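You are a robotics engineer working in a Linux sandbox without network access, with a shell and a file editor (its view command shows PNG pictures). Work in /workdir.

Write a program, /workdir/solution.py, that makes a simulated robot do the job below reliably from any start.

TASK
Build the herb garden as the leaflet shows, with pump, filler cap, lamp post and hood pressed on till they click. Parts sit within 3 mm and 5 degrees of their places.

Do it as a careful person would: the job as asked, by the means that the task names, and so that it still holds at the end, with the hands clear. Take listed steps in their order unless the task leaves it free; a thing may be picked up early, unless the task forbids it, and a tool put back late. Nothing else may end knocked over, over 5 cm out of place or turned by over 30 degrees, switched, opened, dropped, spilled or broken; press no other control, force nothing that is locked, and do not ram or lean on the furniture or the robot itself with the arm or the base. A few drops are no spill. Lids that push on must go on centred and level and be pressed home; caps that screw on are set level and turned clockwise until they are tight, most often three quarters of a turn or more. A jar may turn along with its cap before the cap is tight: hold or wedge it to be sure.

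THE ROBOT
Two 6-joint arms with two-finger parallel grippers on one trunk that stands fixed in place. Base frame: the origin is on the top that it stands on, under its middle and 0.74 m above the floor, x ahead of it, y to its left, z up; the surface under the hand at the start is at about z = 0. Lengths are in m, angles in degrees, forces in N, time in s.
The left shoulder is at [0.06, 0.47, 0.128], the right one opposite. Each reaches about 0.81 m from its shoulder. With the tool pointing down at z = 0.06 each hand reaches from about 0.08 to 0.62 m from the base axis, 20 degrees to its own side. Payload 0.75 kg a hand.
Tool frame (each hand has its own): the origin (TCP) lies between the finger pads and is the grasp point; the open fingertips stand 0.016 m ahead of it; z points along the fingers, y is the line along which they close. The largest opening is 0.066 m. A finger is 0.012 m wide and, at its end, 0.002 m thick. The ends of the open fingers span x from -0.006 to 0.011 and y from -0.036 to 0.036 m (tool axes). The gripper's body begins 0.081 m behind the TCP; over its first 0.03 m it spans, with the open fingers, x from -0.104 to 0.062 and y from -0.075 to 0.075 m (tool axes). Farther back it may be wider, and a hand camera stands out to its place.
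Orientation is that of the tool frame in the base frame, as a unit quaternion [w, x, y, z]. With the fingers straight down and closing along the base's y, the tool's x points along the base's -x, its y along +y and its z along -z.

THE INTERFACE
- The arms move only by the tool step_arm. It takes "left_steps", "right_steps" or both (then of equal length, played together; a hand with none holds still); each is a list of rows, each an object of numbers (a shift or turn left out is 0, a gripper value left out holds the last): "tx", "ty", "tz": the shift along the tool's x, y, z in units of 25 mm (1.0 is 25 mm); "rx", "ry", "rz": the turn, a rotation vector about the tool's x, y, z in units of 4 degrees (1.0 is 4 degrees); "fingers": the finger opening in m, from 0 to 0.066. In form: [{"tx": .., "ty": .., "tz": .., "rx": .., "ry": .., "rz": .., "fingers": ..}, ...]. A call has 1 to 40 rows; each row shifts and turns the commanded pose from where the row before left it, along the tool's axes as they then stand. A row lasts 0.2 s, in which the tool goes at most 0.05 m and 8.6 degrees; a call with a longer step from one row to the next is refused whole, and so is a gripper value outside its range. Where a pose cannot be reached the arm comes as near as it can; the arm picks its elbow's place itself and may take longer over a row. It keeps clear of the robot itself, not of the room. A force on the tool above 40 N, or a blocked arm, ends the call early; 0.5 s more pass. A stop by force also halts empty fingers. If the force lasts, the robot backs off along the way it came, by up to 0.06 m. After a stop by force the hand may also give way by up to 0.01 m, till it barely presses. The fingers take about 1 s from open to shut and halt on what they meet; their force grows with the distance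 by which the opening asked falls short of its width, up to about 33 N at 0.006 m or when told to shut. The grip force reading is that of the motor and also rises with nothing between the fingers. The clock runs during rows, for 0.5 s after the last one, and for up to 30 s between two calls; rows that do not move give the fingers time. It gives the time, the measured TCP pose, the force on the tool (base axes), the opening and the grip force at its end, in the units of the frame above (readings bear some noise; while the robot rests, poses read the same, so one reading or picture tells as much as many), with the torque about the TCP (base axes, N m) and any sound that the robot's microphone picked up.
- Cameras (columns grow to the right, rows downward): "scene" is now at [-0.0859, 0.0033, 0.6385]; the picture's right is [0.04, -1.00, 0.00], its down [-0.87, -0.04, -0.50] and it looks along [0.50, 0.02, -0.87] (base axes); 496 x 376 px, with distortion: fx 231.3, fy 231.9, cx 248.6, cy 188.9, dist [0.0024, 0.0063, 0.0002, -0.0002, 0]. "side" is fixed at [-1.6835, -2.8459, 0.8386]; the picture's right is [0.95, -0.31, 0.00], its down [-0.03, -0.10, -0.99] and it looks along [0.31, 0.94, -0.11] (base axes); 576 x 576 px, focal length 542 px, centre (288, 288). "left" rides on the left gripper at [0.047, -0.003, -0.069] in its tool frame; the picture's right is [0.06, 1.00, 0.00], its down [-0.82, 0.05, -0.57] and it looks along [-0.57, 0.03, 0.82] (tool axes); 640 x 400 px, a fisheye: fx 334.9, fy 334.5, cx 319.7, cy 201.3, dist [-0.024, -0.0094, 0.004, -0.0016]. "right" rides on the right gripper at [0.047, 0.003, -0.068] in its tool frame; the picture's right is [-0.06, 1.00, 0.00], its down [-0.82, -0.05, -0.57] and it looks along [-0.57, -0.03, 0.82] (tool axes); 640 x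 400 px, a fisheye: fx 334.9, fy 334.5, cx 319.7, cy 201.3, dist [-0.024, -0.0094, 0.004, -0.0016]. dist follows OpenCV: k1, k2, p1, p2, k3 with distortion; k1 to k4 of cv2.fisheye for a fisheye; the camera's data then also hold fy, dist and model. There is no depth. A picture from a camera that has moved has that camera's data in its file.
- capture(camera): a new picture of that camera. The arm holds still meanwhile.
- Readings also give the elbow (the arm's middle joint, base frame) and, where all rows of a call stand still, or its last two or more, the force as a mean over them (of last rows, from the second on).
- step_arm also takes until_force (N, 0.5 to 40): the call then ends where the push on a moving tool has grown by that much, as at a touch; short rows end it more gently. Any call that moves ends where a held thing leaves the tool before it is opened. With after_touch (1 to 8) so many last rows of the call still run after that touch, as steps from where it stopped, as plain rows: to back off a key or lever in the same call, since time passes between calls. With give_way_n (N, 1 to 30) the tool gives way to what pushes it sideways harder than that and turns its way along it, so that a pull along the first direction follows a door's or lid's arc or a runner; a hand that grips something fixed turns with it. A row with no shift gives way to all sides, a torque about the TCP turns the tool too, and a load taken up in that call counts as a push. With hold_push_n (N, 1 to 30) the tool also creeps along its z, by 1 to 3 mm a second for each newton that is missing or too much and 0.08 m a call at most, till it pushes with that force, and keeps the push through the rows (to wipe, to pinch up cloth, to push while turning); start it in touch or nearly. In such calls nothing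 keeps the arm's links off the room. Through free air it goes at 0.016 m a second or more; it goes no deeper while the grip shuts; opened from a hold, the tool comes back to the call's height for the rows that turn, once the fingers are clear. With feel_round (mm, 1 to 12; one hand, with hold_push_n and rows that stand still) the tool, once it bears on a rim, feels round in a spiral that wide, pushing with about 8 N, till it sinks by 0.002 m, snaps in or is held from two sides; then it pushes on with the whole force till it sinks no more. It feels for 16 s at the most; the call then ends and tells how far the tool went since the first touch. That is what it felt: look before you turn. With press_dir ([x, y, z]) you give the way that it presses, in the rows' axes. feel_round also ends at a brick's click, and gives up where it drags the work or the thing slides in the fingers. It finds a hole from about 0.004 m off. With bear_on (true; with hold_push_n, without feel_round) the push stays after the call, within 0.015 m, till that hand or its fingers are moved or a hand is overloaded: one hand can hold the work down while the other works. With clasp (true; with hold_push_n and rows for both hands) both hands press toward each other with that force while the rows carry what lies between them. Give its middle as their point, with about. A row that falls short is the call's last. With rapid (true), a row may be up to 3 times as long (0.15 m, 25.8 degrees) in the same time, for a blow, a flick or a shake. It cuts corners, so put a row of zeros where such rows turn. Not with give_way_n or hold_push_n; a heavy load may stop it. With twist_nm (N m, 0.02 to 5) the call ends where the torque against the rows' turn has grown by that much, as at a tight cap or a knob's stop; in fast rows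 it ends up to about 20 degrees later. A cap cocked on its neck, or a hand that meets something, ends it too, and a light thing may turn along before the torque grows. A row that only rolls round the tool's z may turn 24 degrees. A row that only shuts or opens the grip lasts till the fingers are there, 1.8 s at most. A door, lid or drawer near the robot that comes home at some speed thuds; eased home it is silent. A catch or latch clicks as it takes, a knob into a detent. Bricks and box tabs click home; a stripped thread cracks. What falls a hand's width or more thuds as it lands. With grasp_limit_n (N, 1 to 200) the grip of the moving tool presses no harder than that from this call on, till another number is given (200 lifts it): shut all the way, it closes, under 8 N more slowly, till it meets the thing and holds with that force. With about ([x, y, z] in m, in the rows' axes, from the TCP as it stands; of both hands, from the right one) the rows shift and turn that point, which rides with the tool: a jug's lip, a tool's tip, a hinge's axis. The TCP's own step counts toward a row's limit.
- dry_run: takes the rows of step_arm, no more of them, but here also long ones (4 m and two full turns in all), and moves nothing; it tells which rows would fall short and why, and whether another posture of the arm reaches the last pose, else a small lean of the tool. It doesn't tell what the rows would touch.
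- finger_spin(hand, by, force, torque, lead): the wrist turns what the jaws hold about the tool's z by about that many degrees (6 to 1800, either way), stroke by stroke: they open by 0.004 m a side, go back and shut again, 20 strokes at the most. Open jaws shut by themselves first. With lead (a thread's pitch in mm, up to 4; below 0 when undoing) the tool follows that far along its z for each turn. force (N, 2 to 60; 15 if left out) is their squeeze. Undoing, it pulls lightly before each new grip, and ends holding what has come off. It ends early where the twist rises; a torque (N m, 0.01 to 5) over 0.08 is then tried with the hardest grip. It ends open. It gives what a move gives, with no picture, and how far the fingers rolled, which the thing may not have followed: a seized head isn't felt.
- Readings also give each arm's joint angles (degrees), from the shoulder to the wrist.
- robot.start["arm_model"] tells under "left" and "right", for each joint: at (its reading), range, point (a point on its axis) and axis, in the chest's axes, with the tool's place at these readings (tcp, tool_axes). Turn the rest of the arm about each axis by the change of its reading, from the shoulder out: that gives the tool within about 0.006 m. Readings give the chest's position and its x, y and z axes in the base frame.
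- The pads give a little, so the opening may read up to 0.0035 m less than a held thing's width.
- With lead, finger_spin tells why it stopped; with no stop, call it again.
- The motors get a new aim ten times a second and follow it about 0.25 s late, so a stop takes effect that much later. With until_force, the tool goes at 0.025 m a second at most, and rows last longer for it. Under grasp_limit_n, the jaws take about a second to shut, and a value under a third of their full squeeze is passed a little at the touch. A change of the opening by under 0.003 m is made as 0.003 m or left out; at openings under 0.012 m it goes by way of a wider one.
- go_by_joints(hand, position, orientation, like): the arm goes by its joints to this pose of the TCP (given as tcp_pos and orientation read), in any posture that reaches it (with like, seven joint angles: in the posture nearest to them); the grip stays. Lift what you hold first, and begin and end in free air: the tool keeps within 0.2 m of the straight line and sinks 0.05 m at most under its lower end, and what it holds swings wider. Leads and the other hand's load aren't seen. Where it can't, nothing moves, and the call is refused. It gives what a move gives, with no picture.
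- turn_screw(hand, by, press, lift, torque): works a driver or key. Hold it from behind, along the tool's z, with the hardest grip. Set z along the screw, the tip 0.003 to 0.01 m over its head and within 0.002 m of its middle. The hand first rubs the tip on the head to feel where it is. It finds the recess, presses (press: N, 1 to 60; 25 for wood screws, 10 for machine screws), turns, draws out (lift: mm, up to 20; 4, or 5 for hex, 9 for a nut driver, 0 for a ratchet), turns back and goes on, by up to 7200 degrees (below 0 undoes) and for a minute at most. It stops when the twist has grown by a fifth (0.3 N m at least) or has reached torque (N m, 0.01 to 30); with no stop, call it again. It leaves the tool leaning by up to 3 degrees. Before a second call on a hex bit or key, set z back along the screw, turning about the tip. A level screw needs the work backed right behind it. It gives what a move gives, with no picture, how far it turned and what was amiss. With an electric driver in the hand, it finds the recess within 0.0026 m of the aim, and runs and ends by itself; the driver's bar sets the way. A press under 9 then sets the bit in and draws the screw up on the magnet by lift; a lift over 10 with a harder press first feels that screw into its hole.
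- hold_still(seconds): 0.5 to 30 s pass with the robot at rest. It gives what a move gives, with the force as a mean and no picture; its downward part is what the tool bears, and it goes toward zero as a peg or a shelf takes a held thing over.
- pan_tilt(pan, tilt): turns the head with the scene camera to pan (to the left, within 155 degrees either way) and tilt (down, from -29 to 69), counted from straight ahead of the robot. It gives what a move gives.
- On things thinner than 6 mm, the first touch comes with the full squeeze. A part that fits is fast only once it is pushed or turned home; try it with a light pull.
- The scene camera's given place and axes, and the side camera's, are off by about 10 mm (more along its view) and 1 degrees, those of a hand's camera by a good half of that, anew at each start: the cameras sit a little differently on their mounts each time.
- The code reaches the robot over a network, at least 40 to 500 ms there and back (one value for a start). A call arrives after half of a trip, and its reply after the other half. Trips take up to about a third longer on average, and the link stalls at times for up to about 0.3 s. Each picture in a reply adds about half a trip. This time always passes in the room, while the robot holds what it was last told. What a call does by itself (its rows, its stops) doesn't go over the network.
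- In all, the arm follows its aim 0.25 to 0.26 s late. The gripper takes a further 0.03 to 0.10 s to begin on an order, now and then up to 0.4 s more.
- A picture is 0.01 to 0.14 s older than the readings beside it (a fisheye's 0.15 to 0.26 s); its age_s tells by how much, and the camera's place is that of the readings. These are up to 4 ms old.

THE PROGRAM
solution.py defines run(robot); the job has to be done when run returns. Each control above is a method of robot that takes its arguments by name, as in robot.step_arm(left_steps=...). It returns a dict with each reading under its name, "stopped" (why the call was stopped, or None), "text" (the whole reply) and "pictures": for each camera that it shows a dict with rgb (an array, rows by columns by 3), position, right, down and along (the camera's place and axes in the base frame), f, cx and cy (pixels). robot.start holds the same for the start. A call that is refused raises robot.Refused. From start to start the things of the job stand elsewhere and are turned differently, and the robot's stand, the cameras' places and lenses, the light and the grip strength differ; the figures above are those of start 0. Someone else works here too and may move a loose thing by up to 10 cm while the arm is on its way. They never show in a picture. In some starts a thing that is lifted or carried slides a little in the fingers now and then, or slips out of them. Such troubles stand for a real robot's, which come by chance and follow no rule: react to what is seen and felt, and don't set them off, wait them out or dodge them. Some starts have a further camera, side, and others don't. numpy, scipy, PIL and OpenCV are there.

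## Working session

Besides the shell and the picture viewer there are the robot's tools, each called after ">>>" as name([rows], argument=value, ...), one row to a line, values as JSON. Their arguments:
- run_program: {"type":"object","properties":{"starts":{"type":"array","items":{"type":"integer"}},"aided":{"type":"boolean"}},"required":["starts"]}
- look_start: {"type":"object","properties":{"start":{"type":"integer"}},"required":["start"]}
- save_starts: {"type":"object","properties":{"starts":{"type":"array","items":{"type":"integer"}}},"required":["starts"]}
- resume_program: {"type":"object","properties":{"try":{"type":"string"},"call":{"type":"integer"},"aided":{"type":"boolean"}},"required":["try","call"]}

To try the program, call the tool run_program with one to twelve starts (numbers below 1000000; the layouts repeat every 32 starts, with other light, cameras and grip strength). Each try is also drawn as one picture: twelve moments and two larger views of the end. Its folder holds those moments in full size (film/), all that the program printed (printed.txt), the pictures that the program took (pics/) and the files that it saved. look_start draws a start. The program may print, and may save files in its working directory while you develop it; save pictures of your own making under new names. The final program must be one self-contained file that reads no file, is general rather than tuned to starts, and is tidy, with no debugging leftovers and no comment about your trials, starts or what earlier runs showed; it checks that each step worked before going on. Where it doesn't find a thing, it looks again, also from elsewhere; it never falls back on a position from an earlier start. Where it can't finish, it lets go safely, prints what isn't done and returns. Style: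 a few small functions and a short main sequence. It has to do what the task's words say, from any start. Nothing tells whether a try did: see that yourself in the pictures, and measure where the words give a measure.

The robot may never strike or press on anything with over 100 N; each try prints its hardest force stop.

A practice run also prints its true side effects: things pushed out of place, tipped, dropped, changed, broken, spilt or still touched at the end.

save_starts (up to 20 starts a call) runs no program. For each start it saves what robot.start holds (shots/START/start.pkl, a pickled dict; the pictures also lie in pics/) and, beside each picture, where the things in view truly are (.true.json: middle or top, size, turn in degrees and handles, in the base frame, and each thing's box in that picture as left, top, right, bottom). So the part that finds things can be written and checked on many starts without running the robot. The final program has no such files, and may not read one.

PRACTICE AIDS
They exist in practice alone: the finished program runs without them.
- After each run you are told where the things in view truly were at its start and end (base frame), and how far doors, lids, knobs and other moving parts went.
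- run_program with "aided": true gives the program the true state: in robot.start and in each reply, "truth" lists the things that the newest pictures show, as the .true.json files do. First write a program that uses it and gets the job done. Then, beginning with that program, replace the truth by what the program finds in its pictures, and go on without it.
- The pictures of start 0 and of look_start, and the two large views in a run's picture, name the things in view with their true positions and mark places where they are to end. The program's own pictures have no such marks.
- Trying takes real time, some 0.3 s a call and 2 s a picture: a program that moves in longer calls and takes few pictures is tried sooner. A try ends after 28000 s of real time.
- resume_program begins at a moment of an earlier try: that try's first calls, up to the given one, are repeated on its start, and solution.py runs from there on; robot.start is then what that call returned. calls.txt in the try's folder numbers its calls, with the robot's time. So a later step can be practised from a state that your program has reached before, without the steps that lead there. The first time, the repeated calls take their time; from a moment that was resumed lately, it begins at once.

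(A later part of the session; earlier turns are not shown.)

```bash
cd /workdir; cat src/a_geom.py src/b_kin.py src/c_view.py
```

```text
import math
from collections import namedtuple
from functools import lru_cache

import numpy as np
import cv2
from scipy.spatial.transform import Rotation

X, Y, Z = np.eye(3)


# ---------------------------------------------------------------- poses

def unit(v):
    v = np.asarray(v, float)
    return v / (np.linalg.norm(v, axis=-1, keepdims=True) + 1e-12)


def pose(position=(0, 0, 0), axes=None):
    T = np.eye(4)
    T[:3, 3] = position
    if axes is not None:
        T[:3, :3] = axes
    return T


def shift(x=0.0, y=0.0, z=0.0):
    return pose((x, y, z))


def turn(axis, degrees):
    k = unit(axis)
    K = np.array([[0, -k[2], k[1]], [k[2], 0, -k[0]], [-k[1], k[0], 0]])
    a = np.radians(degrees)
    return pose(axes=np.eye(3) + np.sin(a) * K + (1 - np.cos(a)) * K @ K)


def inverse(T):
    return pose(-T[:3, :3].T @ T[:3, 3], T[:3, :3].T)


def apply(T, points):
    return np.asarray(points) @ T[:3, :3].T + T[:3, 3]


def motion(step):
    """The pose for a shift (m) and a rotation vector (rad)."""
    return pose(step[:3], cv2.Rodrigues(np.array(step[3:6], float))[0])


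def step_of(T):
    return np.r_[T[:3, 3], Rotation.from_matrix(T[:3, :3]).as_rotvec()]


def angle(u, v):
    return np.degrees(np.arccos(np.clip(unit(u) @ unit(v), -1, 1)))


def heading(v):
    return np.degrees(np.arctan2(v[1], v[0]))


def frame(position, z, y):
    """The pose with this z axis and its y axis as near as can be to y."""
    z = unit(z)
    y = unit(y - (y @ z) * z)
    return pose(position, np.column_stack([np.cross(y, z), y, z]))


# ---------------------------------------------------------------- arm kinematics

UPPER_ARM, FOREARM, HAND = np.array([0.0595, 0, 0.3]), 0.3, 0.2
FLANGE = np.array([[0, 0, 1.0], [0, 1, 0], [-1, 0, 0]])
LOWEST = np.array([-165, -95, 12, -160, 14, -165.0])
HIGHEST = np.array([165, 66, 168, 160, 119, 165.0])


def spin(axis, degrees):
    """The rotation matrix about axis 0, 1 or 2."""
    c, s = math.cos(math.radians(degrees)), math.sin(math.radians(degrees))
    return np.array(([[1, 0, 0], [0, c, -s], [0, s, c]], [[c, 0, s], [0, 1, 0], [-s, 0, c]],
                     [[c, -s, 0], [s, c, 0], [0, 0, 1]])[axis])


def forward(q):
    """The tool's pose seen from the shoulder, for six joint angles."""
    R = spin(2, q[0]) @ spin(1, q[1])
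    elbow = R @ UPPER_ARM
    R = R @ spin(1, q[2] - 90)
    wrist = elbow + FOREARM * R[:, 0]
    R = R @ spin(0, q[3]) @ spin(1, q[4]) @ spin(0, q[5]) @ FLANGE
    return pose(wrist + HAND * R[:, 2], R)


def backward(T):
    """The joint angles for a tool pose seen from the shoulder, or None beyond reach."""
    x, y, z = T[:3, 3] - HAND * T[:3, 2]
    out, upper = math.hypot(x, y), math.hypot(UPPER_ARM[0], UPPER_ARM[2])
    span, crank = math.hypot(out, z), math.atan2(UPPER_ARM[0], UPPER_ARM[2])
    if not 0.1 < span < upper + FOREARM:
        return None
    rise = math.atan2(z, out) + math.acos((upper ** 2 + span ** 2 - FOREARM ** 2) / (2 * upper * span))
    bend = math.acos((upper ** 2 + FOREARM ** 2 - span ** 2) / (2 * upper * FOREARM))
    q = np.degrees([math.atan2(y, x), math.pi / 2 - crank - rise, crank + math.pi - bend])
    M = (spin(2, q[0]) @ spin(1, q[1] + q[2] - 90)).T @ T[:3, :3] @ FLANGE.T
    wrist = math.atan2(M[1, 0], -M[2, 0]), math.acos(max(-1, min(1, M[0, 0]))), math.atan2(M[0, 1], M[0, 2])
    return np.concatenate([q, np.degrees(wrist)])


def jacobian(q):
    """The tool's shift (m) and turn (rad) in base axes per degree of each joint."""
    T = forward(q)
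    J = np.array([step_of(inverse(T) @ forward(q + 0.01 * e)) for e in np.eye(6)]).T / 0.01
    return np.vstack([T[:3, :3] @ J[:3], T[:3, :3] @ J[3:]])


def rows_along(path):
    """The rows of step_arm that lead the tool through these joint angles."""
    poses = [forward(q) for q in path]
    steps = [step_of(inverse(a) @ b) / ([0.025] * 3 + [np.radians(4)] * 3) for a, b in zip(poses, poses[1:])]
    return [dict(zip(('tx', 'ty', 'tz', 'rx', 'ry', 'rz'), map(float, step))) for step in steps]


# ---------------------------------------------------------------- pictures

def sample(image, uv, mode=cv2.INTER_LINEAR):
    flat = np.asarray(uv, np.float32).reshape(-1, 2)
    padded = np.vstack([flat, np.zeros((1024 - len(flat) % 1024, 2), np.float32)]).reshape(-1, 1024, 2)
    values = cv2.remap(image, padded, None, mode, borderMode=cv2.BORDER_CONSTANT)
    return values.reshape((-1,) + image.shape[2:])[:len(flat)].reshape(np.shape(uv)[:-1] + image.shape[2:])


class View:
    """A picture with its camera's lens and pose; clear marks the pixels that show the room."""

    def __init__(self, picture):
        self.focal = np.array([picture['f'], picture.get('fy', picture['f'])])
        self.centre = np.array([picture['cx'], picture['cy']])
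        self.fisheye = picture.get('model') == 'fisheye'
        self.bend = np.asarray(picture.get('dist', np.zeros(5)), float)
        self.pose = frame(picture['position'], picture['along'], np.array(picture['down'], float))
        self.image = cv2.GaussianBlur(picture['rgb'].astype(np.float32), (0, 0), 0.8)
        self.clear = np.zeros(self.image.shape[:2], np.uint8)
        self.clear[3:-3, 3:-3] = 1
        if self.fisheye:
            row, column = np.indices(self.clear.shape)
            self.clear[np.hypot(column - self.centre[0], row - self.centre[1]) > 325] = 0

    @property
    def eye(self):
        return self.pose[:3, 3]

    def project(self, points):
        local = apply(inverse(self.pose), points)
        r, k = np.hypot(local[..., 0], local[..., 1]) + 1e-12, self.bend
        if self.fisheye:
            a = np.minimum(np.arctan2(r, local[..., 2]), 1.4)
            b = a * a
            a = a * (1 + b * (k[0] + b * (k[1] + b * (k[2] + b * k[3]))))
        else:
            a = np.minimum(r / np.maximum(local[..., 2], 1e-6), 2.2)
            a = a * (1 + a * a * (k[0] + a * a * k[1]))
        return self.centre + self.focal * local[..., :2] * (a / r)[..., None]

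    def shows(self, uv):
        return sample(self.clear, uv, cv2.INTER_NEAREST) > 0

    def cover(self, outline, grow):
        """Marks what lies within this closed line of points as hidden."""
        points = np.vstack([np.linspace(a, b, 8) for a, b in zip(outline, np.roll(outline, -1, 0))])
        uv = [self.project(points).round().astype(np.int32)]
        cv2.fillPoly(self.clear, uv, 0)
        cv2.polylines(self.clear, uv, True, 0, 2 * grow)

    def edge_maps(self, blur):
        """For eight directions, how near each pixel is to an edge that runs that way."""
        gx, gy = cv2.Sobel(self.image, -1, 1, 0, scale=0.125), cv2.Sobel(self.image, -1, 0, 1, scale=0.125)
        xx, yy, xy = (gx * gx).sum(2), (gy * gy).sum(2), (gx * gy).sum(2)
        size = np.sqrt(xx + yy)
        crisp = np.clip((size - cv2.blur(size, (9, 9)) - 0.7) / 3, 0, 1) * self.clear
        way = 0.5 * np.arctan2(2 * xy, xx - yy) + np.pi / 2
        disc = cv2.getStructuringElement(cv2.MORPH_ELLIPSE, (blur | 1, blur | 1))
        maps = [(255 * crisp * (np.abs(np.cos(way - k * np.pi / 8)) > 0.95)).astype(np.uint8) for k in range(8)]
        return np.array([cv2.blur(cv2.dilate(cv2.blur(m, (2, 2)), disc), (blur | 1, blur | 1)) for m in maps])


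# ---------------------------------------------------------------- shapes

def rectangle(x0, x1, y0, y1, z):
    return np.array([[x0, y0, z], [x1, y0, z], [x1, y1, z], [x0, y1, z]]) / 1000


def circle(radius, z, x=0.0, y=0.0):
    a = np.arange(24) * np.pi / 12
    return np.c_[x + radius * np.cos(a), y + radius * np.sin(a), np.full(24, z)] / 1000


class Shape:
    """Convex solids and the edges that they show, built from sizes in millimetres."""

    def __init__(self, spacing, dark=False):
        self.spacing, self.dark = spacing / 1000, dark
        self.edges = np.zeros((0, 4, 3))
        self.sharp = np.zeros(0, bool)
        self.solids = []
        self.skin = np.zeros((0, 3))

    def edge(self, a, b, face, other_face, sharp=True):
        count = max(1, round(np.linalg.norm(b - a) / self.spacing))
        points = np.linspace(a, b, 2 * count + 1)[1::2]
        rest = np.broadcast_to([unit(b - a), face, other_face], (count, 3, 3))
        self.edges = np.concatenate([self.edges, np.concatenate([points[:, None], rest], 1)])
        self.sharp = np.r_[self.sharp, np.full(count, sharp)]

    def mark(self, ring, face=Z):
        for a, b in zip(ring, np.roll(ring, -1, 0)):
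            self.edge(a, b, face, face)
        return self

    def loft(self, low, high, drawn='low side high', solid=True):
        following = np.roll(np.arange(len(low)), -1)
        faces = unit(np.cross(low[following] - low, high - low))
        for i, j in enumerate(following):
            if 'low' in drawn:
                self.edge(low[i], low[j], faces[i], -Z)
            if 'high' in drawn:
                self.edge(high[i], high[j], faces[i], Z)
            if 'side' in drawn:
                self.edge(low[j], high[j], faces[i], faces[j], sharp=len(low) == 4)
        if solid:
            normals = np.vstack([faces, -Z, Z])
            self.solids.append((normals, (normals * np.vstack([low, low[0], high[0]])).sum(1)))
            for ring in np.linspace(low, high, 2 + int((high - low)[0, 2] / (4 * self.spacing))):
                self.skin = np.vstack([self.skin, self.dots(ring)])
        return self

    def dots(self, ring):
        if len(ring) > 4:
            return ring[::2]
        return np.vstack([np.linspace(a, b, 1 + int(np.linalg.norm(b - a) / (4 * self.spacing)), endpoint=False)
                          for a, b in zip(ring, np.roll(ring, -1, 0))])

    def box(self, x0, x1, y0, y1, z0, z1, **how):
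        return self.loft(rectangle(x0, x1, y0, y1, z0), rectangle(x0, x1, y0, y1, z1), **how)

    def cone(self, r0, r1, z0, z1, x=0.0, y=0.0, **how):
        return self.loft(circle(r0, z0, x, y), circle(r1, z1, x, y), **how)

    def distance(self, points):
        """How far the points are outside the shape at least; below zero inside it."""
        return np.min([(points @ normals.T - offsets).max(-1) for normals, offsets in self.solids], 0)

    def hides(self, eye, points, margin=-0.0004):
        hidden = np.zeros(len(points), bool)
        for normals, offsets in self.solids:
            rate = (points - eye) @ normals.T
            t = (offsets + margin - normals @ eye) / np.where(np.abs(rate) < 1e-12, 1e-12, rate)
            enter, leave = np.where(rate < 0, t, 0).max(1), np.where(rate >= 0, t, 1).min(1)
            hidden |= np.minimum(leave, 1) > np.maximum(enter, 0)
        return hidden

    def seen_from(self, eye):
        """The edge points in sight, their directions, and the outward directions of those on the outline."""
        front = np.einsum('nk,njk->nj', eye - self.edges[:, 0], self.edges[:, 2:]) > 0
        outline = front[:, 0] != front[:, 1]
        chosen = np.flatnonzero(outline | (self.sharp & front.any(1)))
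        chosen = chosen[~self.hides(eye, self.edges[chosen, 0])]
        edges = self.edges[chosen]
        return edges[:, 0], edges[:, 1], (edges[:, 2] + edges[:, 3]) * outline[chosen, None]


# ---------------------------------------------------------------- fitting shapes to pictures

Fit = namedtuple('Fit', 'pose information share count')


def in_sight(view, points, others):
    """Which of these points the view shows, with other things in the way."""
    seen = view.shows(view.project(points))
    if seen.any():
        middle = points[seen].mean(0) - view.eye
        width = np.linalg.norm(points[seen] - view.eye - middle, axis=1).max()
        for other in others:
            offset = other.middle - view.eye
            along = np.clip(offset @ middle / (middle @ middle), 0, 1)
            if np.linalg.norm(offset - along * middle) < other.radius + width:
                back = inverse(other.pose)
                seen &= ~other.shape.hides(apply(back, view.eye), apply(back, points))
    return seen


def edges_in_sight(shape, T, view, others=()):
    edges = shape.seen_from(apply(inverse(T), view.eye))
    seen = in_sight(view, apply(T, edges[0]), others)
    return [values[seen] for values in edges]


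def match_edges(view, T, edges, reach, dark):
    """Per edge point: its pixels per step of the pose, the pixels to the picture's edge, and that edge's strength."""
    points, tangents, outward = edges
    across = unit(np.cross(points - apply(inverse(T), view.eye), tangents))
    uv, ahead, aside = view.project(apply(T, [points, points + 1e-4 * tangents, points + 1e-4 * across]))
    along = unit(ahead - uv)
    normal = np.c_[along[:, 1], -along[:, 0]]
    scale = ((aside - uv) * normal).sum(1) / 1e-4
    offsets = np.arange(-reach - 2.0, reach + 3)
    line = uv[:, None] + offsets[:, None] * normal[:, None]
    before, middle, after = sample(view.image, [line + k * along[:, None] for k in (-1.5, 0, 1.5)])
    profile = (before + middle + after) / 3
    slope = (profile[:, 2:] - profile[:, :-2]) / 2
    size = np.linalg.norm(slope, axis=2)
    if dark:
        way = np.sign((outward * across).sum(1) * scale)[:, None]
        size = np.where(way == 0, size, np.maximum(way * slope.sum(2) / 3 - 2.5, 0))
    a, b, c = size[:, :-2], size[:, 1:-1], size[:, 2:]
    slant = np.linalg.norm(after - before, axis=2)[:, 2:-2] / 3
    strength = np.maximum(b - slant, 0) * (b >= a) * (b > c) * view.shows(line[:, 2:-2])
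    place = offsets[2:-2] + np.clip(0.5 * (a - c) / np.minimum(a - 2 * b + c, -1e-6), -0.5, 0.5)
    best = np.arange(len(points)), np.argmax(np.minimum(strength, 10) * np.exp(-(1.3 * place / reach) ** 2), 1)
    return scale[:, None] * np.c_[across, np.cross(points, across)], place[best], strength[best]


def doubt(shifts, turns):
    """The covariance of a pose, from its standard errors in millimetres and degrees."""
    return np.diag(np.r_[np.ones(3) * shifts * 0.001, np.ones(3) * np.radians(turns)] ** 2)


def fit_edges(edges_for, guess, views, covariance, reaches, dark=False):
    """The pose near the guess that lays the edges given by edges_for(pose, view) on those of the pictures."""
    T, prior = guess, np.linalg.inv(covariance)
    for reach in reaches:
        shown = [(view, edges_for(T, view)) for view in views]
        matches = [match_edges(view, T, edges, reach, dark) for view, edges in shown if len(edges[0])]
        if not matches:
            return Fit(guess, np.zeros((6, 6)), 0.0, 0)
        J, miss, strength = (np.concatenate(values) for values in zip(*matches))
        step, pull = np.zeros(6), prior @ step_of(inverse(guess) @ T)
        for _ in range(3):
            weight = 0.7 * (strength > 1.5) * np.minimum(strength / 8, 1) / (1 + ((miss - J @ step) * 4 / reach) ** 2)
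            information = J.T @ (J * weight[:, None])
            step = np.linalg.solve(information + prior, J.T @ (weight * miss) - pull)
        T = T @ motion(step)
    return Fit(T, information, float(np.mean((np.abs(miss - J @ step) < 1.2) & (strength > 1.5))), len(miss))


def fit(shape, guess, views, covariance, reaches=(8, 5, 3, 2), others=()):
    return fit_edges(lambda T, view: edges_in_sight(shape, T, view, others), guess, views, covariance, reaches,
                     shape.dark)


def edge_support(view, maps, edges, poses):
    """For many poses at once: how well these edge points lie on edges of the picture, and the share in view."""
    few = slice(None, None, 1 + len(edges[0]) // 120)
    ends = np.array([edges[0][few], edges[0][few] + 0.002 * edges[1][few]], np.float32)
    support, shown = [], []
    for some in np.array_split(np.asarray(poses, np.float32), 1 + len(poses) // 500):
        uv, ahead = view.project(ends[:, None] @ some[:, :3, :3].transpose(0, 2, 1) + some[:, None, :3, 3])
        way = np.round(np.arctan2(*(ahead - uv).T[::-1]).T * 8 / np.pi).astype(int) % 8
        seen = view.shows(uv)
        column, row = (uv.round().astype(int) * seen[..., None]).transpose(2, 0, 1)
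        support.append((maps[way, row, column] * seen).mean(1) / 255)
        shown.append(seen.mean(1))
    return np.concatenate(support), np.concatenate(shown)


def scatter(T, covariance, count):
    """Poses spread round T."""
    steps = np.random.default_rng(0).normal(size=(count, 6)) @ np.linalg.cholesky(covariance).T
    poses = np.tile(np.eye(4), (count, 1, 1))
    poses[:, :3, :3], poses[:, :3, 3] = Rotation.from_rotvec(steps[:, 3:]).as_matrix(), steps[:, :3]
    return T @ poses


def fit_from_afar(shape, guess, view, covariance, count=4000):
    """Like fit, for a guess that is too far off for the nearest edges to be the right ones."""
    poses = scatter(guess, covariance, count)
    support, shown = edge_support(view, view.edge_maps(15), shape.seen_from(apply(inverse(guess), view.eye)), poses)
    starts = poses[np.argsort(-support / (shown + 0.3))[:10]]
    fits = [fit(shape, T, [view], covariance, (24, 16, 12, 8, 5, 3)) for T in starts]
    best = max(fits, key=lambda found: found.share * found.count ** 0.3)
    return fit(shape, best.pose, [view], covariance)
```

```bash
cd /workdir; cat src/d_parts.py src/e_arm.py
```

```text
# ---------------------------------------------------------------- the kit
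# Each shape has its origin under the middle of its foot as it stands in the finished garden.

BOARD_TOP = 0.016
HOLES = (-118, -56, 56, 118)


def tank_shape():
    shape = Shape(5).box(-61.8, 61.8, -154.8, 154.8, 0, 74, solid=False).mark(rectangle(-58, 58, -151, 151, 74))
    for wall in ((-62, -58, -155, 155, 0, 74), (58, 62, -155, 155, 0, 74), (-62, 62, -155, -151, 0, 74),
                 (-62, 62, 151, 155, 0, 74), (-58, 58, -151, 151, 0, 4)):
        shape.box(*wall, drawn='')
    shape.spacing = 0.003
    shape.box(-3.2, 35.2, -24.1, 24.1, 4, 8.3, solid=False).mark(rectangle(1.3, 30.7, -19.6, 19.6, 8.3))
    shape.cone(12.8, 12.8, 4, 28, x=-43, drawn='side high').mark(circle(9.4, 28, -43))
    return shape.box(62, 89, -18, 18, 0, 74).mark(rectangle(70.6, 81.4, -10.4, 10.4, 74))


def deck_shape():
    shape = Shape(5).box(-62, 62, -155, 155, 8, 12, drawn='high').box(-57, 57, -150, 150, 0, 8, drawn='')
    shape.cone(16, 16, 12, 34, drawn='side high').mark(circle(12.8, 34)).mark(circle(6.4, 12, -43)[::2])
    for y in HOLES:
        shape.mark(circle(19.3, 12, 0, y))
    return shape


def hood_shape():
    shape = Shape(4).box(-101, -51, -135, 135, 0, 15).mark(rectangle(-82, -70, -122, 122, 15))
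    return shape.box(-51, -13, -12, 12, 1, 14).box(-13, 13, -18, 18, 0, 22)


SHAPES = {
    'tank': tank_shape(),
    'pump': Shape(2, dark=True).box(-15, 15, -20, 20, 0, 34).cone(5, 5, 34, 46, drawn='side high'),
    'float': Shape(2).cone(9, 9, 0, 30, drawn='side').cone(3, 3, 34, 88, drawn='side high'),
    'deck': deck_shape(),
    'cap': Shape(2).cone(19.5, 19.5, 0, 14),
    'pot': Shape(2.5, dark=True).cone(14.3, 18.8, 0, 41, drawn='low side').cone(23.5, 23.5, 41, 51),
    'plug': Shape(2.5, dark=True).cone(11, 14.7, 0, 58),
    'dome': Shape(2.5).cone(27, 27, 0, 28).cone(27, 18, 28, 40, drawn='side high'),
    'post': Shape(4).box(-5, 5, -10, 10, 0, 25).box(-7, 7, -12, 12, 25, 250),
    'hood': hood_shape(),
    'board': Shape(12).box(-163, 163, -433.5, 433.5, 0, 16, drawn='high'),
    'leaflet': Shape(10).loft(rectangle(0, 175, -210, 210, 0), rectangle(170, 175, -210, 210, 243)),
}


class Thing:
    def __init__(self, kind, T, shape=None):
        self.kind, self.pose, self.shape = kind, T, shape or SHAPES[kind]
        self.centre = (self.shape.skin.min(0) + self.shape.skin.max(0)) / 2
        self.radius = np.linalg.norm(self.shape.skin - self.centre, axis=1).max()

    @property
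    def middle(self):
        return apply(self.pose, self.centre)


def surroundings():
    """The bench, the walls, the neighbouring bench and the robot's own feet and mast."""
    blocks = [(-300, 900, -900, 900, -50, 0), (-300, 900, 600, 700, 0, 900), (738, 900, -900, 900, 0, 900),
              (100, 900, -900, -620, 0, 150), (500, 900, -900, -620, 0, 280), (-110, 40, -40, 40, 0, 700)]
    shapes = [Shape(500).box(*block, drawn='') for block in blocks] + [Shape(20).cone(54, 54, 0, 15, drawn='')]
    for y in (-470, 470):
        shapes.append(Shape(20).cone(110, 108, 0, 25, 60, y, drawn='').cone(80, 68, 25, 165, 60, y, drawn=''))
    return [Thing('fixed', np.eye(4), shape) for shape in shapes]


# ---------------------------------------------------------------- the arms

OPEN = 0.066
TIP = np.array([0.0035, 0, 0.0166])
READING_DOUBT = doubt(0.5, 0.08)
MOUNT_DOUBT = doubt([3.7, 3.7, 7], 0.45)
ERROR_SIZES = np.r_[[3.0] * 6, [0.01] * 3, [0.007] * 3, np.sqrt(np.diag(MOUNT_DOUBT))]
FINGER = np.array([[8.45, 0, 16.6], [-1.45, 0, 16.7], [-18.35, 4.67, -30], [-28, 7.3, -56], [-28, 60, -56],
                   [29, 60, -50], [29, 40, -38], [17.75, 22, -30], [8.45, 1.97, 16.6]]) / 1000


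def finger_outline(width):
    """The edges of both fingers that their camera sees."""
    shape = Shape(2.5, dark=True)
    for side in (1, -1):
        corners = (FINGER + [0, width / 2, 0]) * [1, side, 1]
        for a, b, start, end in ((0, 1, 0.1, 0.9), (1, 2, 0.04, 0.8), (7, 8, 0.3, 0.96)):
            a, b = corners[a], corners[b]
            to_eye = unit([0.047, 0, -0.068] - a)
            out = side * unit(np.cross(b - a, to_eye))
            shape.edge(a + start * (b - a), a + end * (b - a), unit(out + 2 * to_eye), unit(out - 2 * to_eye))
    return shape


def lag(q, way):
    """How far the motors' aim leads the joints that have just turned this way (0: they stand midway)."""
    elbow = 0.306 * math.sin(math.radians(q[1] + 11.2))
    hand = HAND * forward(np.r_[0, q[1:]])[:3, 2]
    middle = [0, -0.81 - 2.8 * elbow - 1.1 * hand[0], -0.39, 2.3 * hand[1], -hand[0], 0]
    return middle + way * np.array([0.16, 0.87 + 1.45 * elbow, 0.41, 0.15, 0.2, 0.16])


def paced(path, stride):
    """The path of joint angles resampled, with a soft start and end; stride is the longest step in metres."""
    poses = [forward(q) for q in path]
    steps = np.array([step_of(inverse(a) @ b) for a, b in zip(poses, poses[1:])])
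    sizes = np.max([np.linalg.norm(steps[:, :3], axis=1), 0.28 * np.linalg.norm(steps[:, 3:], axis=1),
                    0.004 * np.abs(np.diff(path, axis=0)).max(1)], 0)
    gone = np.r_[0, np.cumsum(sizes + 1e-9)]
    count = int(gone[-1] / stride) + 3 if gone[-1] > 0.004 else 1
    speeds = np.minimum(np.minimum(np.arange(count), np.arange(count)[::-1]) + 1, 3)
    marks = gone[-1] * np.cumsum(speeds) / speeds.sum()
    return list(np.array([np.interp(marks, gone, joint) for joint in np.array(path).T]).T)


class Arm:
    """One arm. Its true geometry is learnt from what its camera sees of its own fingers and of the tank."""

    def __init__(self, robot, side):
        self.robot, self.side, self.outward = robot, side, 1 if side == 'left' else -1
        self.signs = np.array([-1, 1, 1, -1, 1, -1]) if side == 'left' else np.ones(6)
        self.shoulder = np.add(robot.start['chest position'], robot.start['arm_model'][side]['point'][1])
        along, right = [-0.574, 0.0346 * self.outward, 0.8182], [0.0603 * self.outward, 0.9982, 0]
        self.drawn_mount = frame([0.047, -0.003 * self.outward, -0.0682], along, np.cross(along, right))
        self.errors, self.error_doubt = np.zeros(18), np.diag(ERROR_SIZES ** 2)
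        self.sightings = []
        self.load, self.held = None, np.eye(4)
        self.read(robot.start)
        self.aim = self.q + lag(self.q, 0)

    def read(self, reply):
        q = np.delete(reply[self.side + '_joint angles'], 2) * self.signs
        T = pose(reply[self.side + '_tcp_pos'] - self.shoulder,
                 Rotation.from_quat(np.roll(reply[self.side + '_orientation'], -1)).as_matrix())
        other = backward(T)
        self.q = q if other is None or np.abs(other - q).max() > 0.4 else (q + other) / 2
        self.width, self.force = reply[self.side + '_gripper_width'], np.array(reply[self.side + '_ft_force'])
        self.text, self.stopped = reply['text'], reply['stopped']

    def tool_at(self, q, errors=None):
        errors = self.errors if errors is None else errors
        return pose(self.shoulder) @ motion(errors[6:12]) @ forward(q + errors[:6])

    @property
    def tool(self):
        return self.tool_at(self.q)

    def mount(self, errors=None):
        return self.drawn_mount @ motion((self.errors if errors is None else errors)[12:])

    def joints_for(self, T):
        q = backward(inverse(pose(self.shoulder) @ motion(self.errors[6:12])) @ T)
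        if q is None:
            return None
        q = q - self.errors[:6]
        return q if (q > LOWEST).all() and (q < HIGHEST).all() else None

    # -- seeing

    def look(self):
        return self.placed(View(self.robot.capture(camera=self.side)['pictures'][self.side]))

    def placed(self, view):
        view.pose = self.tool @ self.mount()
        for side in (1, -1):
            view.cover(apply(self.tool, (FINGER + [0, self.width / 2, 0]) * [1, side, 1]), 5)
        return view

    def expected(self, q, target, errors):
        """Where the camera should see a target; without one, where it should see the fingers."""
        return inverse(self.mount(errors)) @ (np.eye(4) if target is None else inverse(self.tool_at(q, errors)) @ target)

    def misfit(self, q, target, seen):
        """How far a sighting is from what is expected, and how that changes with the arm's errors."""
        misses = np.array([step_of(inverse(seen) @ self.expected(q, target, self.errors + 1e-3 * ERROR_SIZES * nudge))
                           for nudge in np.vstack([np.zeros(18), np.eye(18)])])
        return misses[0], (misses[1:] - misses[0]).T / (1e-3 * ERROR_SIZES)

    def learn(self, view, shape, target):
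        """Improves the arm's geometry from a shape of known pose in the view; tells whether it was found."""
        expected = self.expected(self.q, target, self.errors)
        J = self.misfit(self.q, target, expected)[1]
        noise = READING_DOUBT / (25 if target is None else 1)
        covariance = J @ self.error_doubt @ J.T + noise
        found = fit(shape, view.pose @ expected, [view], 4 * covariance, (12, 8, 5, 3, 2))
        if found.share < 0.9 and np.trace(covariance[:3, :3]) > 0.003 ** 2:
            found = max(found, fit_from_afar(shape, view.pose @ expected, view, 1.3 * covariance), key=lambda f: f.share)
        if found.share < 0.6 or found.count < 50:
            return False
        weight = np.linalg.solve(np.eye(6) + found.information @ noise, found.information)
        self.sightings.append((self.q, target, inverse(view.pose) @ found.pose, weight))
        for _ in range(3 if len(self.sightings) < 16 else 1):
            H, g = np.diag(ERROR_SIZES ** -2.0), self.errors / ERROR_SIZES ** 2
            for *sighting, weight in self.sightings:
                miss, J = self.misfit(*sighting)
                weight = weight / (1 + miss @ weight @ miss / 30 * (len(self.sightings) > 12))
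                H, g = H + J.T @ weight @ J, g + J.T @ weight @ miss
            self.errors, self.error_doubt = self.errors - np.linalg.solve(H, g), np.linalg.inv(H)
        return True

    def calibrate_on(self, view, tank):
        """Takes a fresh view; returns whether both the fingers and the tank were found in it."""
        return self.learn(view, finger_outline(self.width), None) and self.learn(self.placed(view), tank.shape, tank.pose)

    # -- moving

    def step(self, rows, **options):
        self.read(self.robot.step_arm(**{self.side + '_steps': rows}, **options))

    def send(self, aims, **options):
        path = [self.aim]
        for aim in aims:
            step = step_of(inverse(forward(path[-1])) @ forward(aim))
            parts = 1 + int(max(np.linalg.norm(step[:3]) / 0.046, np.linalg.norm(step[3:]) / 0.135))
            path += list(np.linspace(path[-1], aim, parts + 1)[1:])
        rows = rows_along(path)
        for some in np.array_split(rows, 1 + (len(rows) - 1) // 40):
            self.step(list(some), **options)
            if self.stopped:
                break
        self.aim = self.q.copy() if self.stopped else path[-1]

    def follow(self, path, stride=0.03, free=True):
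        """Moves through these joint angles, leading each joint by what its friction holds back."""
        start, path = self.q, paced([self.q] + list(path), stride)
        aims, way = [], np.zeros(6)
        for before, q in zip([start] + path, path):
            way = np.where(np.abs(q - before) > 0.02, np.sign(q - before), way)
            aims.append(q + lag(q, way))
        self.send(aims)
        if free and not self.stopped:
            lead, low, high = self.aim - self.q, lag(self.q, -1), lag(self.q, 1)
            moved = (self.q - path[max(0, len(path) - 4)] if len(path) > 3 else self.q - start) * way > 0.08
            self.aim += 0.7 * (np.where(moved, lag(self.q, way), np.clip(lead, low, high)) - lead)

    def line(self, start, end):
        """The joint angles along the straight way between two poses, or None where the arm cannot go."""
        step = step_of(inverse(start) @ end)
        count = 1 + int(max(np.linalg.norm(step[:3]) / 0.015, np.linalg.norm(step[3:]) / 0.1))
        path = [self.joints_for(start @ motion(step * k / count)) for k in range(1, count + 1)]
        return None if any(q is None for q in path) else path

    def glide(self, T, stride=0.012, free=True):
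        path = self.line(self.tool, T)
        if path is None:
            raise Trouble('out of reach')
        self.follow(path, stride, free)

    def settle(self, T, across=0.001, height=0.0015, tries=5):
        """Corrects the pose till the fingertips are where they are meant to be."""
        for _ in range(tries):
            miss = apply(self.tool, TIP) - apply(T, TIP)
            if np.hypot(*miss[:2]) < across and abs(miss[2]) < height:
                break
            self.glide(T)

    def fingers(self, width, force=200):
        self.step([{'fingers': float(np.clip(width, 0, OPEN))}, {'tx': 0.0}], grasp_limit_n=force)


class Trouble(Exception):
    """A step did not work out; the message says why."""
```

```bash
cd /workdir; cat src/f_plan.py src/g_find.py dev/head.py dev/off.py
```

```text
# ---------------------------------------------------------------- keeping clear

DOWN = pose(axes=np.diag([-1.0, 1.0, -1.0]))
AMPLE = 0.03


@lru_cache(None)
def hand_shape(width):
    """The gripper in its tool frame, opened by so many millimetres."""
    shape = Shape(2)
    sections = [(-29, 29, 7.3, 42, -81), (-29, 29, 7.3, 42, -58), (-18.4, 21, 4.7, 22, -30), (-1.5, 8.5, 0, 2, 16.6)]
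    for side in (1, -1):
        rings = [rectangle(x0, x1, *sorted([side * (width / 2 + y0), side * (width / 2 + y1)]), z)
                 for x0, x1, y0, y1, z in sections]
        for low, high, spacing in zip(rings, rings[1:], (0.008, 0.005, 0.002)):
            shape.spacing = spacing
            shape.loft(low, high, drawn='')
    shape.spacing = 0.006
    shape.box(-36, 36, -75, 75, -115, -81, drawn='').box(-40, 35, -35, 35, -190, -115, drawn='')
    shape.box(29, 62, -18, 18, -95, -62, drawn='')
    return shape.loft(rectangle(-113, -40, -22, 22, -140), rectangle(-104, -95, -22, 22, -94), drawn='')


def gap(shape, T, things, least=AMPLE):
    """The distance of a shape at this pose from the nearest of the things, if that is under least."""
    points, back = apply(T, shape.skin), inverse(T)
    for thing in things:
        near = points[np.linalg.norm(points - thing.middle, axis=1) < thing.radius + AMPLE]
        if len(near):
            distance = thing.shape.distance(apply(inverse(thing.pose), near)).min()
            if distance < 0.02 and thing.radius < 0.3:
                distance = min(distance, shape.distance(apply(back @ thing.pose, thing.shape.skin)).min())
            least = min(least, distance)
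    return least


def links_gap(arm, q, things):
    """The distance of the arm's links from the tall things, and of its hand from its upper arm."""
    true = q + arm.errors[:6]
    R, T = spin(2, true[0]) @ spin(1, true[1]), forward(true)
    corner, elbow, wrist = R[:, 2] * UPPER_ARM[2], R @ UPPER_ARM, T[:3, 3] - HAND * T[:3, 2]
    points = apply(pose(arm.shoulder) @ motion(arm.errors[6:12]), np.vstack([corner, np.linspace(elbow, wrist, 7)]))
    least = min(thing.shape.distance(apply(inverse(thing.pose), points)).min() for thing in things
                if thing.middle[2] > 0.09) - 0.042
    hand = apply(T, hand_shape(66).skin) @ R
    hand[:, 2] -= np.clip(hand[:, 2], 0, UPPER_ARM[2])
    return min(least, np.linalg.norm(hand, axis=1).min() - 0.04)


def room_at(arm, q, things, width, loaded=True):
    T = arm.tool_at(q)
    least = gap(hand_shape(round(1000 * width)), T, things, links_gap(arm, q, things))
    if loaded and arm.load:
        least = gap(arm.load.shape, T @ arm.held, things, least)
    return min(least, AMPLE)


def strain(q):
    """Grows as the joints near their limits, where no correction would be left."""
    if q is None:
        return np.inf
    margin = np.minimum(q - LOWEST, HIGHEST - q) / [1, 1, 2, 1, 1, 1]
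    return np.inf if margin.min() < 3 else float((20 / margin ** 2).sum() + 0.3 * (q[3] / 100) ** 2)


def route(arm, goal, things):
    """A way by the joints to the goal that keeps the arm and its load well clear of the things."""
    def room_on(a, b, needed):
        travel = max(np.abs(b - a).max() / 6, np.linalg.norm((forward(a) - forward(b))[:3, 3]) / 0.02)
        for q in np.random.default_rng(0).permutation(np.linspace(a, b, 2 + int(travel))):
            if room_at(arm, q, things, arm.width) < needed:
                return False
        return True

    def raised(q, height):
        straight = arm.joints_for(shift(z=height) @ arm.tool_at(q))
        return np.maximum(q - height * np.array([0, 70, 60, 0, 0, 0]), LOWEST) if straight is None else straight

    start = arm.q
    ways = [[raised(start, a), raised(goal, b)] for a in (0, 0.04, 0.09, 0.15, 0.22) for b in (0, 0.04, 0.09, 0.15, 0.22)]
    ways.sort(key=lambda way: np.abs(way[0] - start).sum() + np.abs(way[1] - goal).sum())
    detours = (start + goal) / 2 + np.random.default_rng(0).normal(size=(40, 6)) * [25, 20, 25, 20, 20, 20]
    ways += [[raised(start, 0.04), np.clip(q, LOWEST, HIGHEST), raised(goal, 0.04)] for q in detours]
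    ends = [room_at(arm, q, things, arm.width) - 0.002 for q in (start, goal)]
    for wanted in (0.022, 0.012, 0.005):
        for way in ways:
            if (all(room_on(a, b, min(wanted, *ends) if way is ways[0] and wanted < 0.02 else wanted)
                    for a, b in zip(way, way[1:]))
                    and room_on(start, way[0], min(wanted, ends[0])) and room_on(way[-1], goal, min(wanted, ends[1]))):
                corners = [start] + way + [goal]
                return [q for a, b in zip(corners, corners[1:]) for q in np.linspace(a, b, 9)[1:]]
    raise Trouble('no free way for the %s arm' % arm.side)


def viewpoint(arm, target, distance, things, near, earlier=(), apart=25):
    """Joint angles, as close to near as may be, from which the camera sees the target between the open fingers."""
    offset = shift(distance * 0.375 - 0.047, 0, 0.068 - distance * 0.927)
    options = []
    for tilt in (0, 15, 30, 45, 60):
        for bearing in range(0, 360, 30 if tilt else 360):
            leaning = pose(target) @ turn(Z, bearing) @ turn(Y, tilt) @ turn(Z, -bearing)
            for roll in range(0, 360, 30):
                T = leaning @ turn(Z, roll) @ DOWN @ offset
                q = arm.joints_for(T)
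                sight = target - (T @ arm.drawn_mount)[:3, 3]
                if strain(q) < 2 and angle(sight, -Z) < 62 and all(angle(sight, target - view.eye) > apart for view in earlier):
                    options.append((np.linalg.norm((q - near) * [1.5, 1.5, 1, 1, 1, 0.5]), q, sight))
    for _, q, sight in sorted(options, key=lambda option: option[0]):
        line = target - np.linspace(0.3, 1, 12)[:, None] * sight
        if room_at(arm, q, things, OPEN) > 0.015 and all(
                thing.shape.distance(apply(inverse(thing.pose), line)).min() > 0.008 for thing in things):
            return q
    return None


# ---------------------------------------------------------------- grasps

ROUND = tuple(range(0, 360, 15))
Grip = namedtuple('Grip', 'pose width cost')
Plan = namedtuple('Plan', 'cost arm grip goal')


def grips(height, width, leans, across=Y, beside=0.0, forth=0.0, cost=0.0):
    """Grasps with the fingertips just past a point of the part, leaning about the line along which they close."""
    centre = shift(forth / 1000, beside / 1000, height / 1000) @ turn(Z, heading(across) - 90)
    return [Grip(centre @ turn(Y, lean) @ DOWN @ pose(0.004 * Z - TIP), width / 1000, cost + (lean / 60) ** 2)
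            for lean in leans]


def both_ways(*leans):
    return sorted({sign * lean for lean in leans for sign in (1, -1)})


# For each kind: its grasps, the turns about its upright that leave it looking the same, and the grip force.
HANDLING = {
    'pump': (grips(21, 40, both_ways(0, 10, 20, 30, 40, 45, 50, 60)), (0, 180), 200),
    'float': (grips(78, 6, both_ways(0, 10, 20, 30, 45, 60)), ROUND, 200),
    'deck': (grips(23, 32, both_ways(15, 22, 30, 38)), ROUND, 200),
    'cap': (grips(8.5, 39, both_ways(0, 10, 20, 30, 40, 45, 50, 60)), ROUND, 200),
    'pot': (grips(47.5, 47, both_ways(0, 12, 24, 36, 48, 60, 75, 90)), ROUND, 15),
    'plug': (grips(49, 28.4, both_ways(0, 12, 24, 36, 48, 60, 75, 90)), ROUND, 6),
    'dome': (grips(19, 54, both_ways(0, 12, 24, 36, 48, 60, 75)), ROUND, 10),
    'post': (grips(135, 24, both_ways(45, 55, 65, 75)), (0, 180), 200),
    'hood': (grips(8, 50, both_ways(25, 32, 40), X, -26, -76), (0,), 200),
}


def opening_for(grip):
    return min(OPEN, grip.width + 0.016)


def reach_cost(arm, T, width, things, limit=np.inf):
    """How awkward it is to bring the open hand straight down to this pose; infinite if it cannot be done."""
    path = [arm.joints_for(T)]
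    cost = strain(path[0])
    if cost < limit:
        path += [arm.joints_for(shift(z=height) @ T) for height in (0.015, 0.04)]
        cost = max(strain(q) for q in path)
    least = AMPLE
    for q in path:
        if cost + 0.006 / least >= limit:
            return np.inf
        least = min(least, room_at(arm, q, things, width, loaded=False))
        if least < 0.0015:
            return np.inf
    return cost + 0.006 / least


def cheapest_reach(arm, poses, grip, things, limit):
    """Of these poses of a part, the cost and index of the one at which the grip is most easily made."""
    best = limit, None
    tools = [T @ grip.pose for T in poses]
    for index in sorted(range(len(poses)), key=lambda k: strain(arm.joints_for(tools[k]))):
        slope = 8 * tools[index][2, 1] ** 2
        cost = slope + reach_cost(arm, tools[index], opening_for(grip), things, best[0] - slope)
        if cost < best[0]:
            best = cost, index
    return best


def plan_move(arm, part, goals, things):
    """The easiest way to take the part and bring it to one of the goal poses, or None."""
    all_grips, spins, _ = HANDLING[part.kind]
    best = Plan(12.0, arm, None, None)
    for grip in sorted(all_grips, key=lambda grip: grip.cost):
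        turned = [turn(Z, degrees) for degrees in spins]
        taking, spin_index = cheapest_reach(arm, [part.pose @ T for T in turned], grip, things, best.cost - grip.cost)
        if spin_index is None:
            continue
        grasp = Grip(turned[spin_index] @ grip.pose, grip.width, grip.cost)
        putting, goal_index = cheapest_reach(arm, goals, grasp, things, best.cost - grip.cost - taking)
        if goal_index is not None:
            best = Plan(grip.cost + taking + putting, arm, grasp, goals[goal_index])
    return best if best.grip else None


# ---------------------------------------------------------------- finding things

def find_flat(shape, views, z, xs, ys, yaws, others=(), keep=8):
    """The best fit of a large shape that lies level at height z, searched over these places and turns."""
    places = np.array([shift(x, y, z) for x in xs for y in ys])
    maps = views[0].edge_maps(5)
    starts = []
    for yaw in yaws:
        poses = places @ turn(Z, yaw)
        edges = shape.seen_from(apply(inverse(poses[len(poses) // 2 + len(ys) // 2]), views[0].eye))
        support, shown = edge_support(views[0], maps, edges, poses)
        score = support / (shown + 0.3)
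        starts += [(score[k], poses[k]) for k in np.argsort(-score)[:2]]
    starts.sort(key=lambda start: -start[0])
    fits = [fit(shape, T, views, doubt([10, 10, 2], [0.5, 0.5, 5]), (5, 4, 3, 2, 2), others) for _, T in starts[:keep]]
    return max(fits, key=lambda found: found.share * found.count ** 0.3)


def levelled(T, z):
    return shift(T[0, 3], T[1, 3], z) @ turn(Z, heading(T[:3, 0]))


import pickle, time, os, traceback
np.set_printoptions(precision=2, suppress=True, linewidth=220)
def mm(T): return step_of(T)*[1000,1000,1000,57.3,57.3,57.3]
class Logged:
    def __init__(s, robot):
        s._r=robot; s.start=robot.start; s.Refused=robot.Refused; s.n=0; s.last=robot.start; s.truth=robot.start.get('truth')
    def __getattr__(s, name):
        f=getattr(s._r,name)
        def call(**kw):
            r=f(**kw); s.n+=1
            if r.get('truth'): s.truth=r['truth']
            if name!='capture':
                s.last=r; extra=r['text'].split('head pan, tilt:')[-1].split('\n',1)[1:]
                extra=[l for l in (extra[0].split('\n') if extra else []) if not l.startswith(('hardest press','stops so far'))]
                if extra: log('   >>',name,{k:v for k,v in kw.items() if 'steps' not in k},' | '.join(extra))
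            return r
        return call
ROBOT=None
def log(*a):
    with open('log.txt','a') as f: print('%4d %6.1f'%(ROBOT.n,ROBOT.last['t']),*a,file=f)
_look=Arm.look
def _logged_look(self):
    v=_look(self); v.n=ROBOT.n
    with open('views.pkl','ab') as f: pickle.dump(dict(n=ROBOT.n,side=self.side,q=self.q,errors=self.errors,width=self.width,truth=ROBOT.truth,load=self.load and self.load.kind,held=self.held,things=[(t.kind,t.pose) for t in BENCH.things if t.kind in SHAPES] if BENCH else []),f)
    return v
Arm.look=_logged_look
BENCH=None
class _P(pickle.Pickler):
    def persistent_id(s,o):
        if o is ROBOT: return 'robot'
        if isinstance(o,type) and o.__name__ in globals() and globals()[o.__name__] is o and o.__module__==Arm.__module__: return ('c',o.__name__)
        if isinstance(o,Shape):
            for k,v in SHAPES.items():
                if v is o: return ('s',k)
class _U(pickle.Unpickler):
    def persistent_load(s,p): return ROBOT if p=='robot' else globals()[p[1]] if p[0]=='c' else SHAPES[p[1]]
def checkpoint(name,*extra):
    with open('ck_%s.pkl'%name,'wb') as f: _P(f).dump((ROBOT.n,BENCH,extra))
    log('CHECKPOINT',name)
def restore(path):
    global BENCH
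    ROBOT.n,BENCH,extra=_U(open(path,'rb')).load(); return (BENCH,)+extra
def truth_of(name): return [t for t in ROBOT.truth if t['name']==name]
import pickle,glob,sys,time,copy,json
for _f in sorted(glob.glob('/workdir/src/[a-z]_*.py')): exec(compile(open(_f).read(),_f,'exec'))
np.set_printoptions(precision=2,suppress=True,linewidth=220)
class Fake:
    def __init__(s,n): s.start=pickle.load(open(f'/workdir/shots/{n%32}/start.pkl','rb'))
def mm(T): return step_of(T)*[1000,1000,1000,57.3,57.3,57.3]
def draw(view,things,scale=1.0,label='',crop=None,gamma=0.75,others=()):
    im=(np.clip(view.image/255,0,1)**gamma*255).astype(np.uint8)[:,:,::-1]; im=cv2.resize(im,None,fx=scale,fy=scale,interpolation=cv2.INTER_CUBIC); U=np.zeros((0,2))
    for t in things:
        P=apply(t.pose,edges_in_sight(t.shape,t.pose,view,[o for o in others if o is not t])[0]); u=(view.project(P)+.5)*scale-.5
        if not len(U): U=u
        for x in u: im[max(0,int(round(x[1]))):int(round(x[1]))+1+(scale>1.4),max(0,int(round(x[0]))):int(round(x[0]))+1+(scale>1.4)]=(255,0,255)
    if crop:
        c=U.mean(0).astype(int) if len(U) else np.array([0,0]); im=cv2.copyMakeBorder(im,crop,crop,crop,crop,0)[c[1]+crop//2:c[1]+crop//2+crop,c[0]+crop//2:c[0]+crop//2+crop]
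    im=im[::-1,::-1].copy() if view.fisheye else im.copy()
    cv2.putText(im,label,(5,18),0,0.55,(0,255,255),2); return im
def sheet(ims,cols,out='/workdir/tmp/a.png'):
    h=max(i.shape[0] for i in ims); w=max(i.shape[1] for i in ims); ims=[cv2.copyMakeBorder(i,0,h-i.shape[0],0,w-i.shape[1],0) for i in ims]
    while len(ims)%cols: ims.append(ims[0]*0)
    cv2.imwrite(out,np.vstack([np.hstack(ims[i:i+cols]) for i in range(0,len(ims),cols)]))
```

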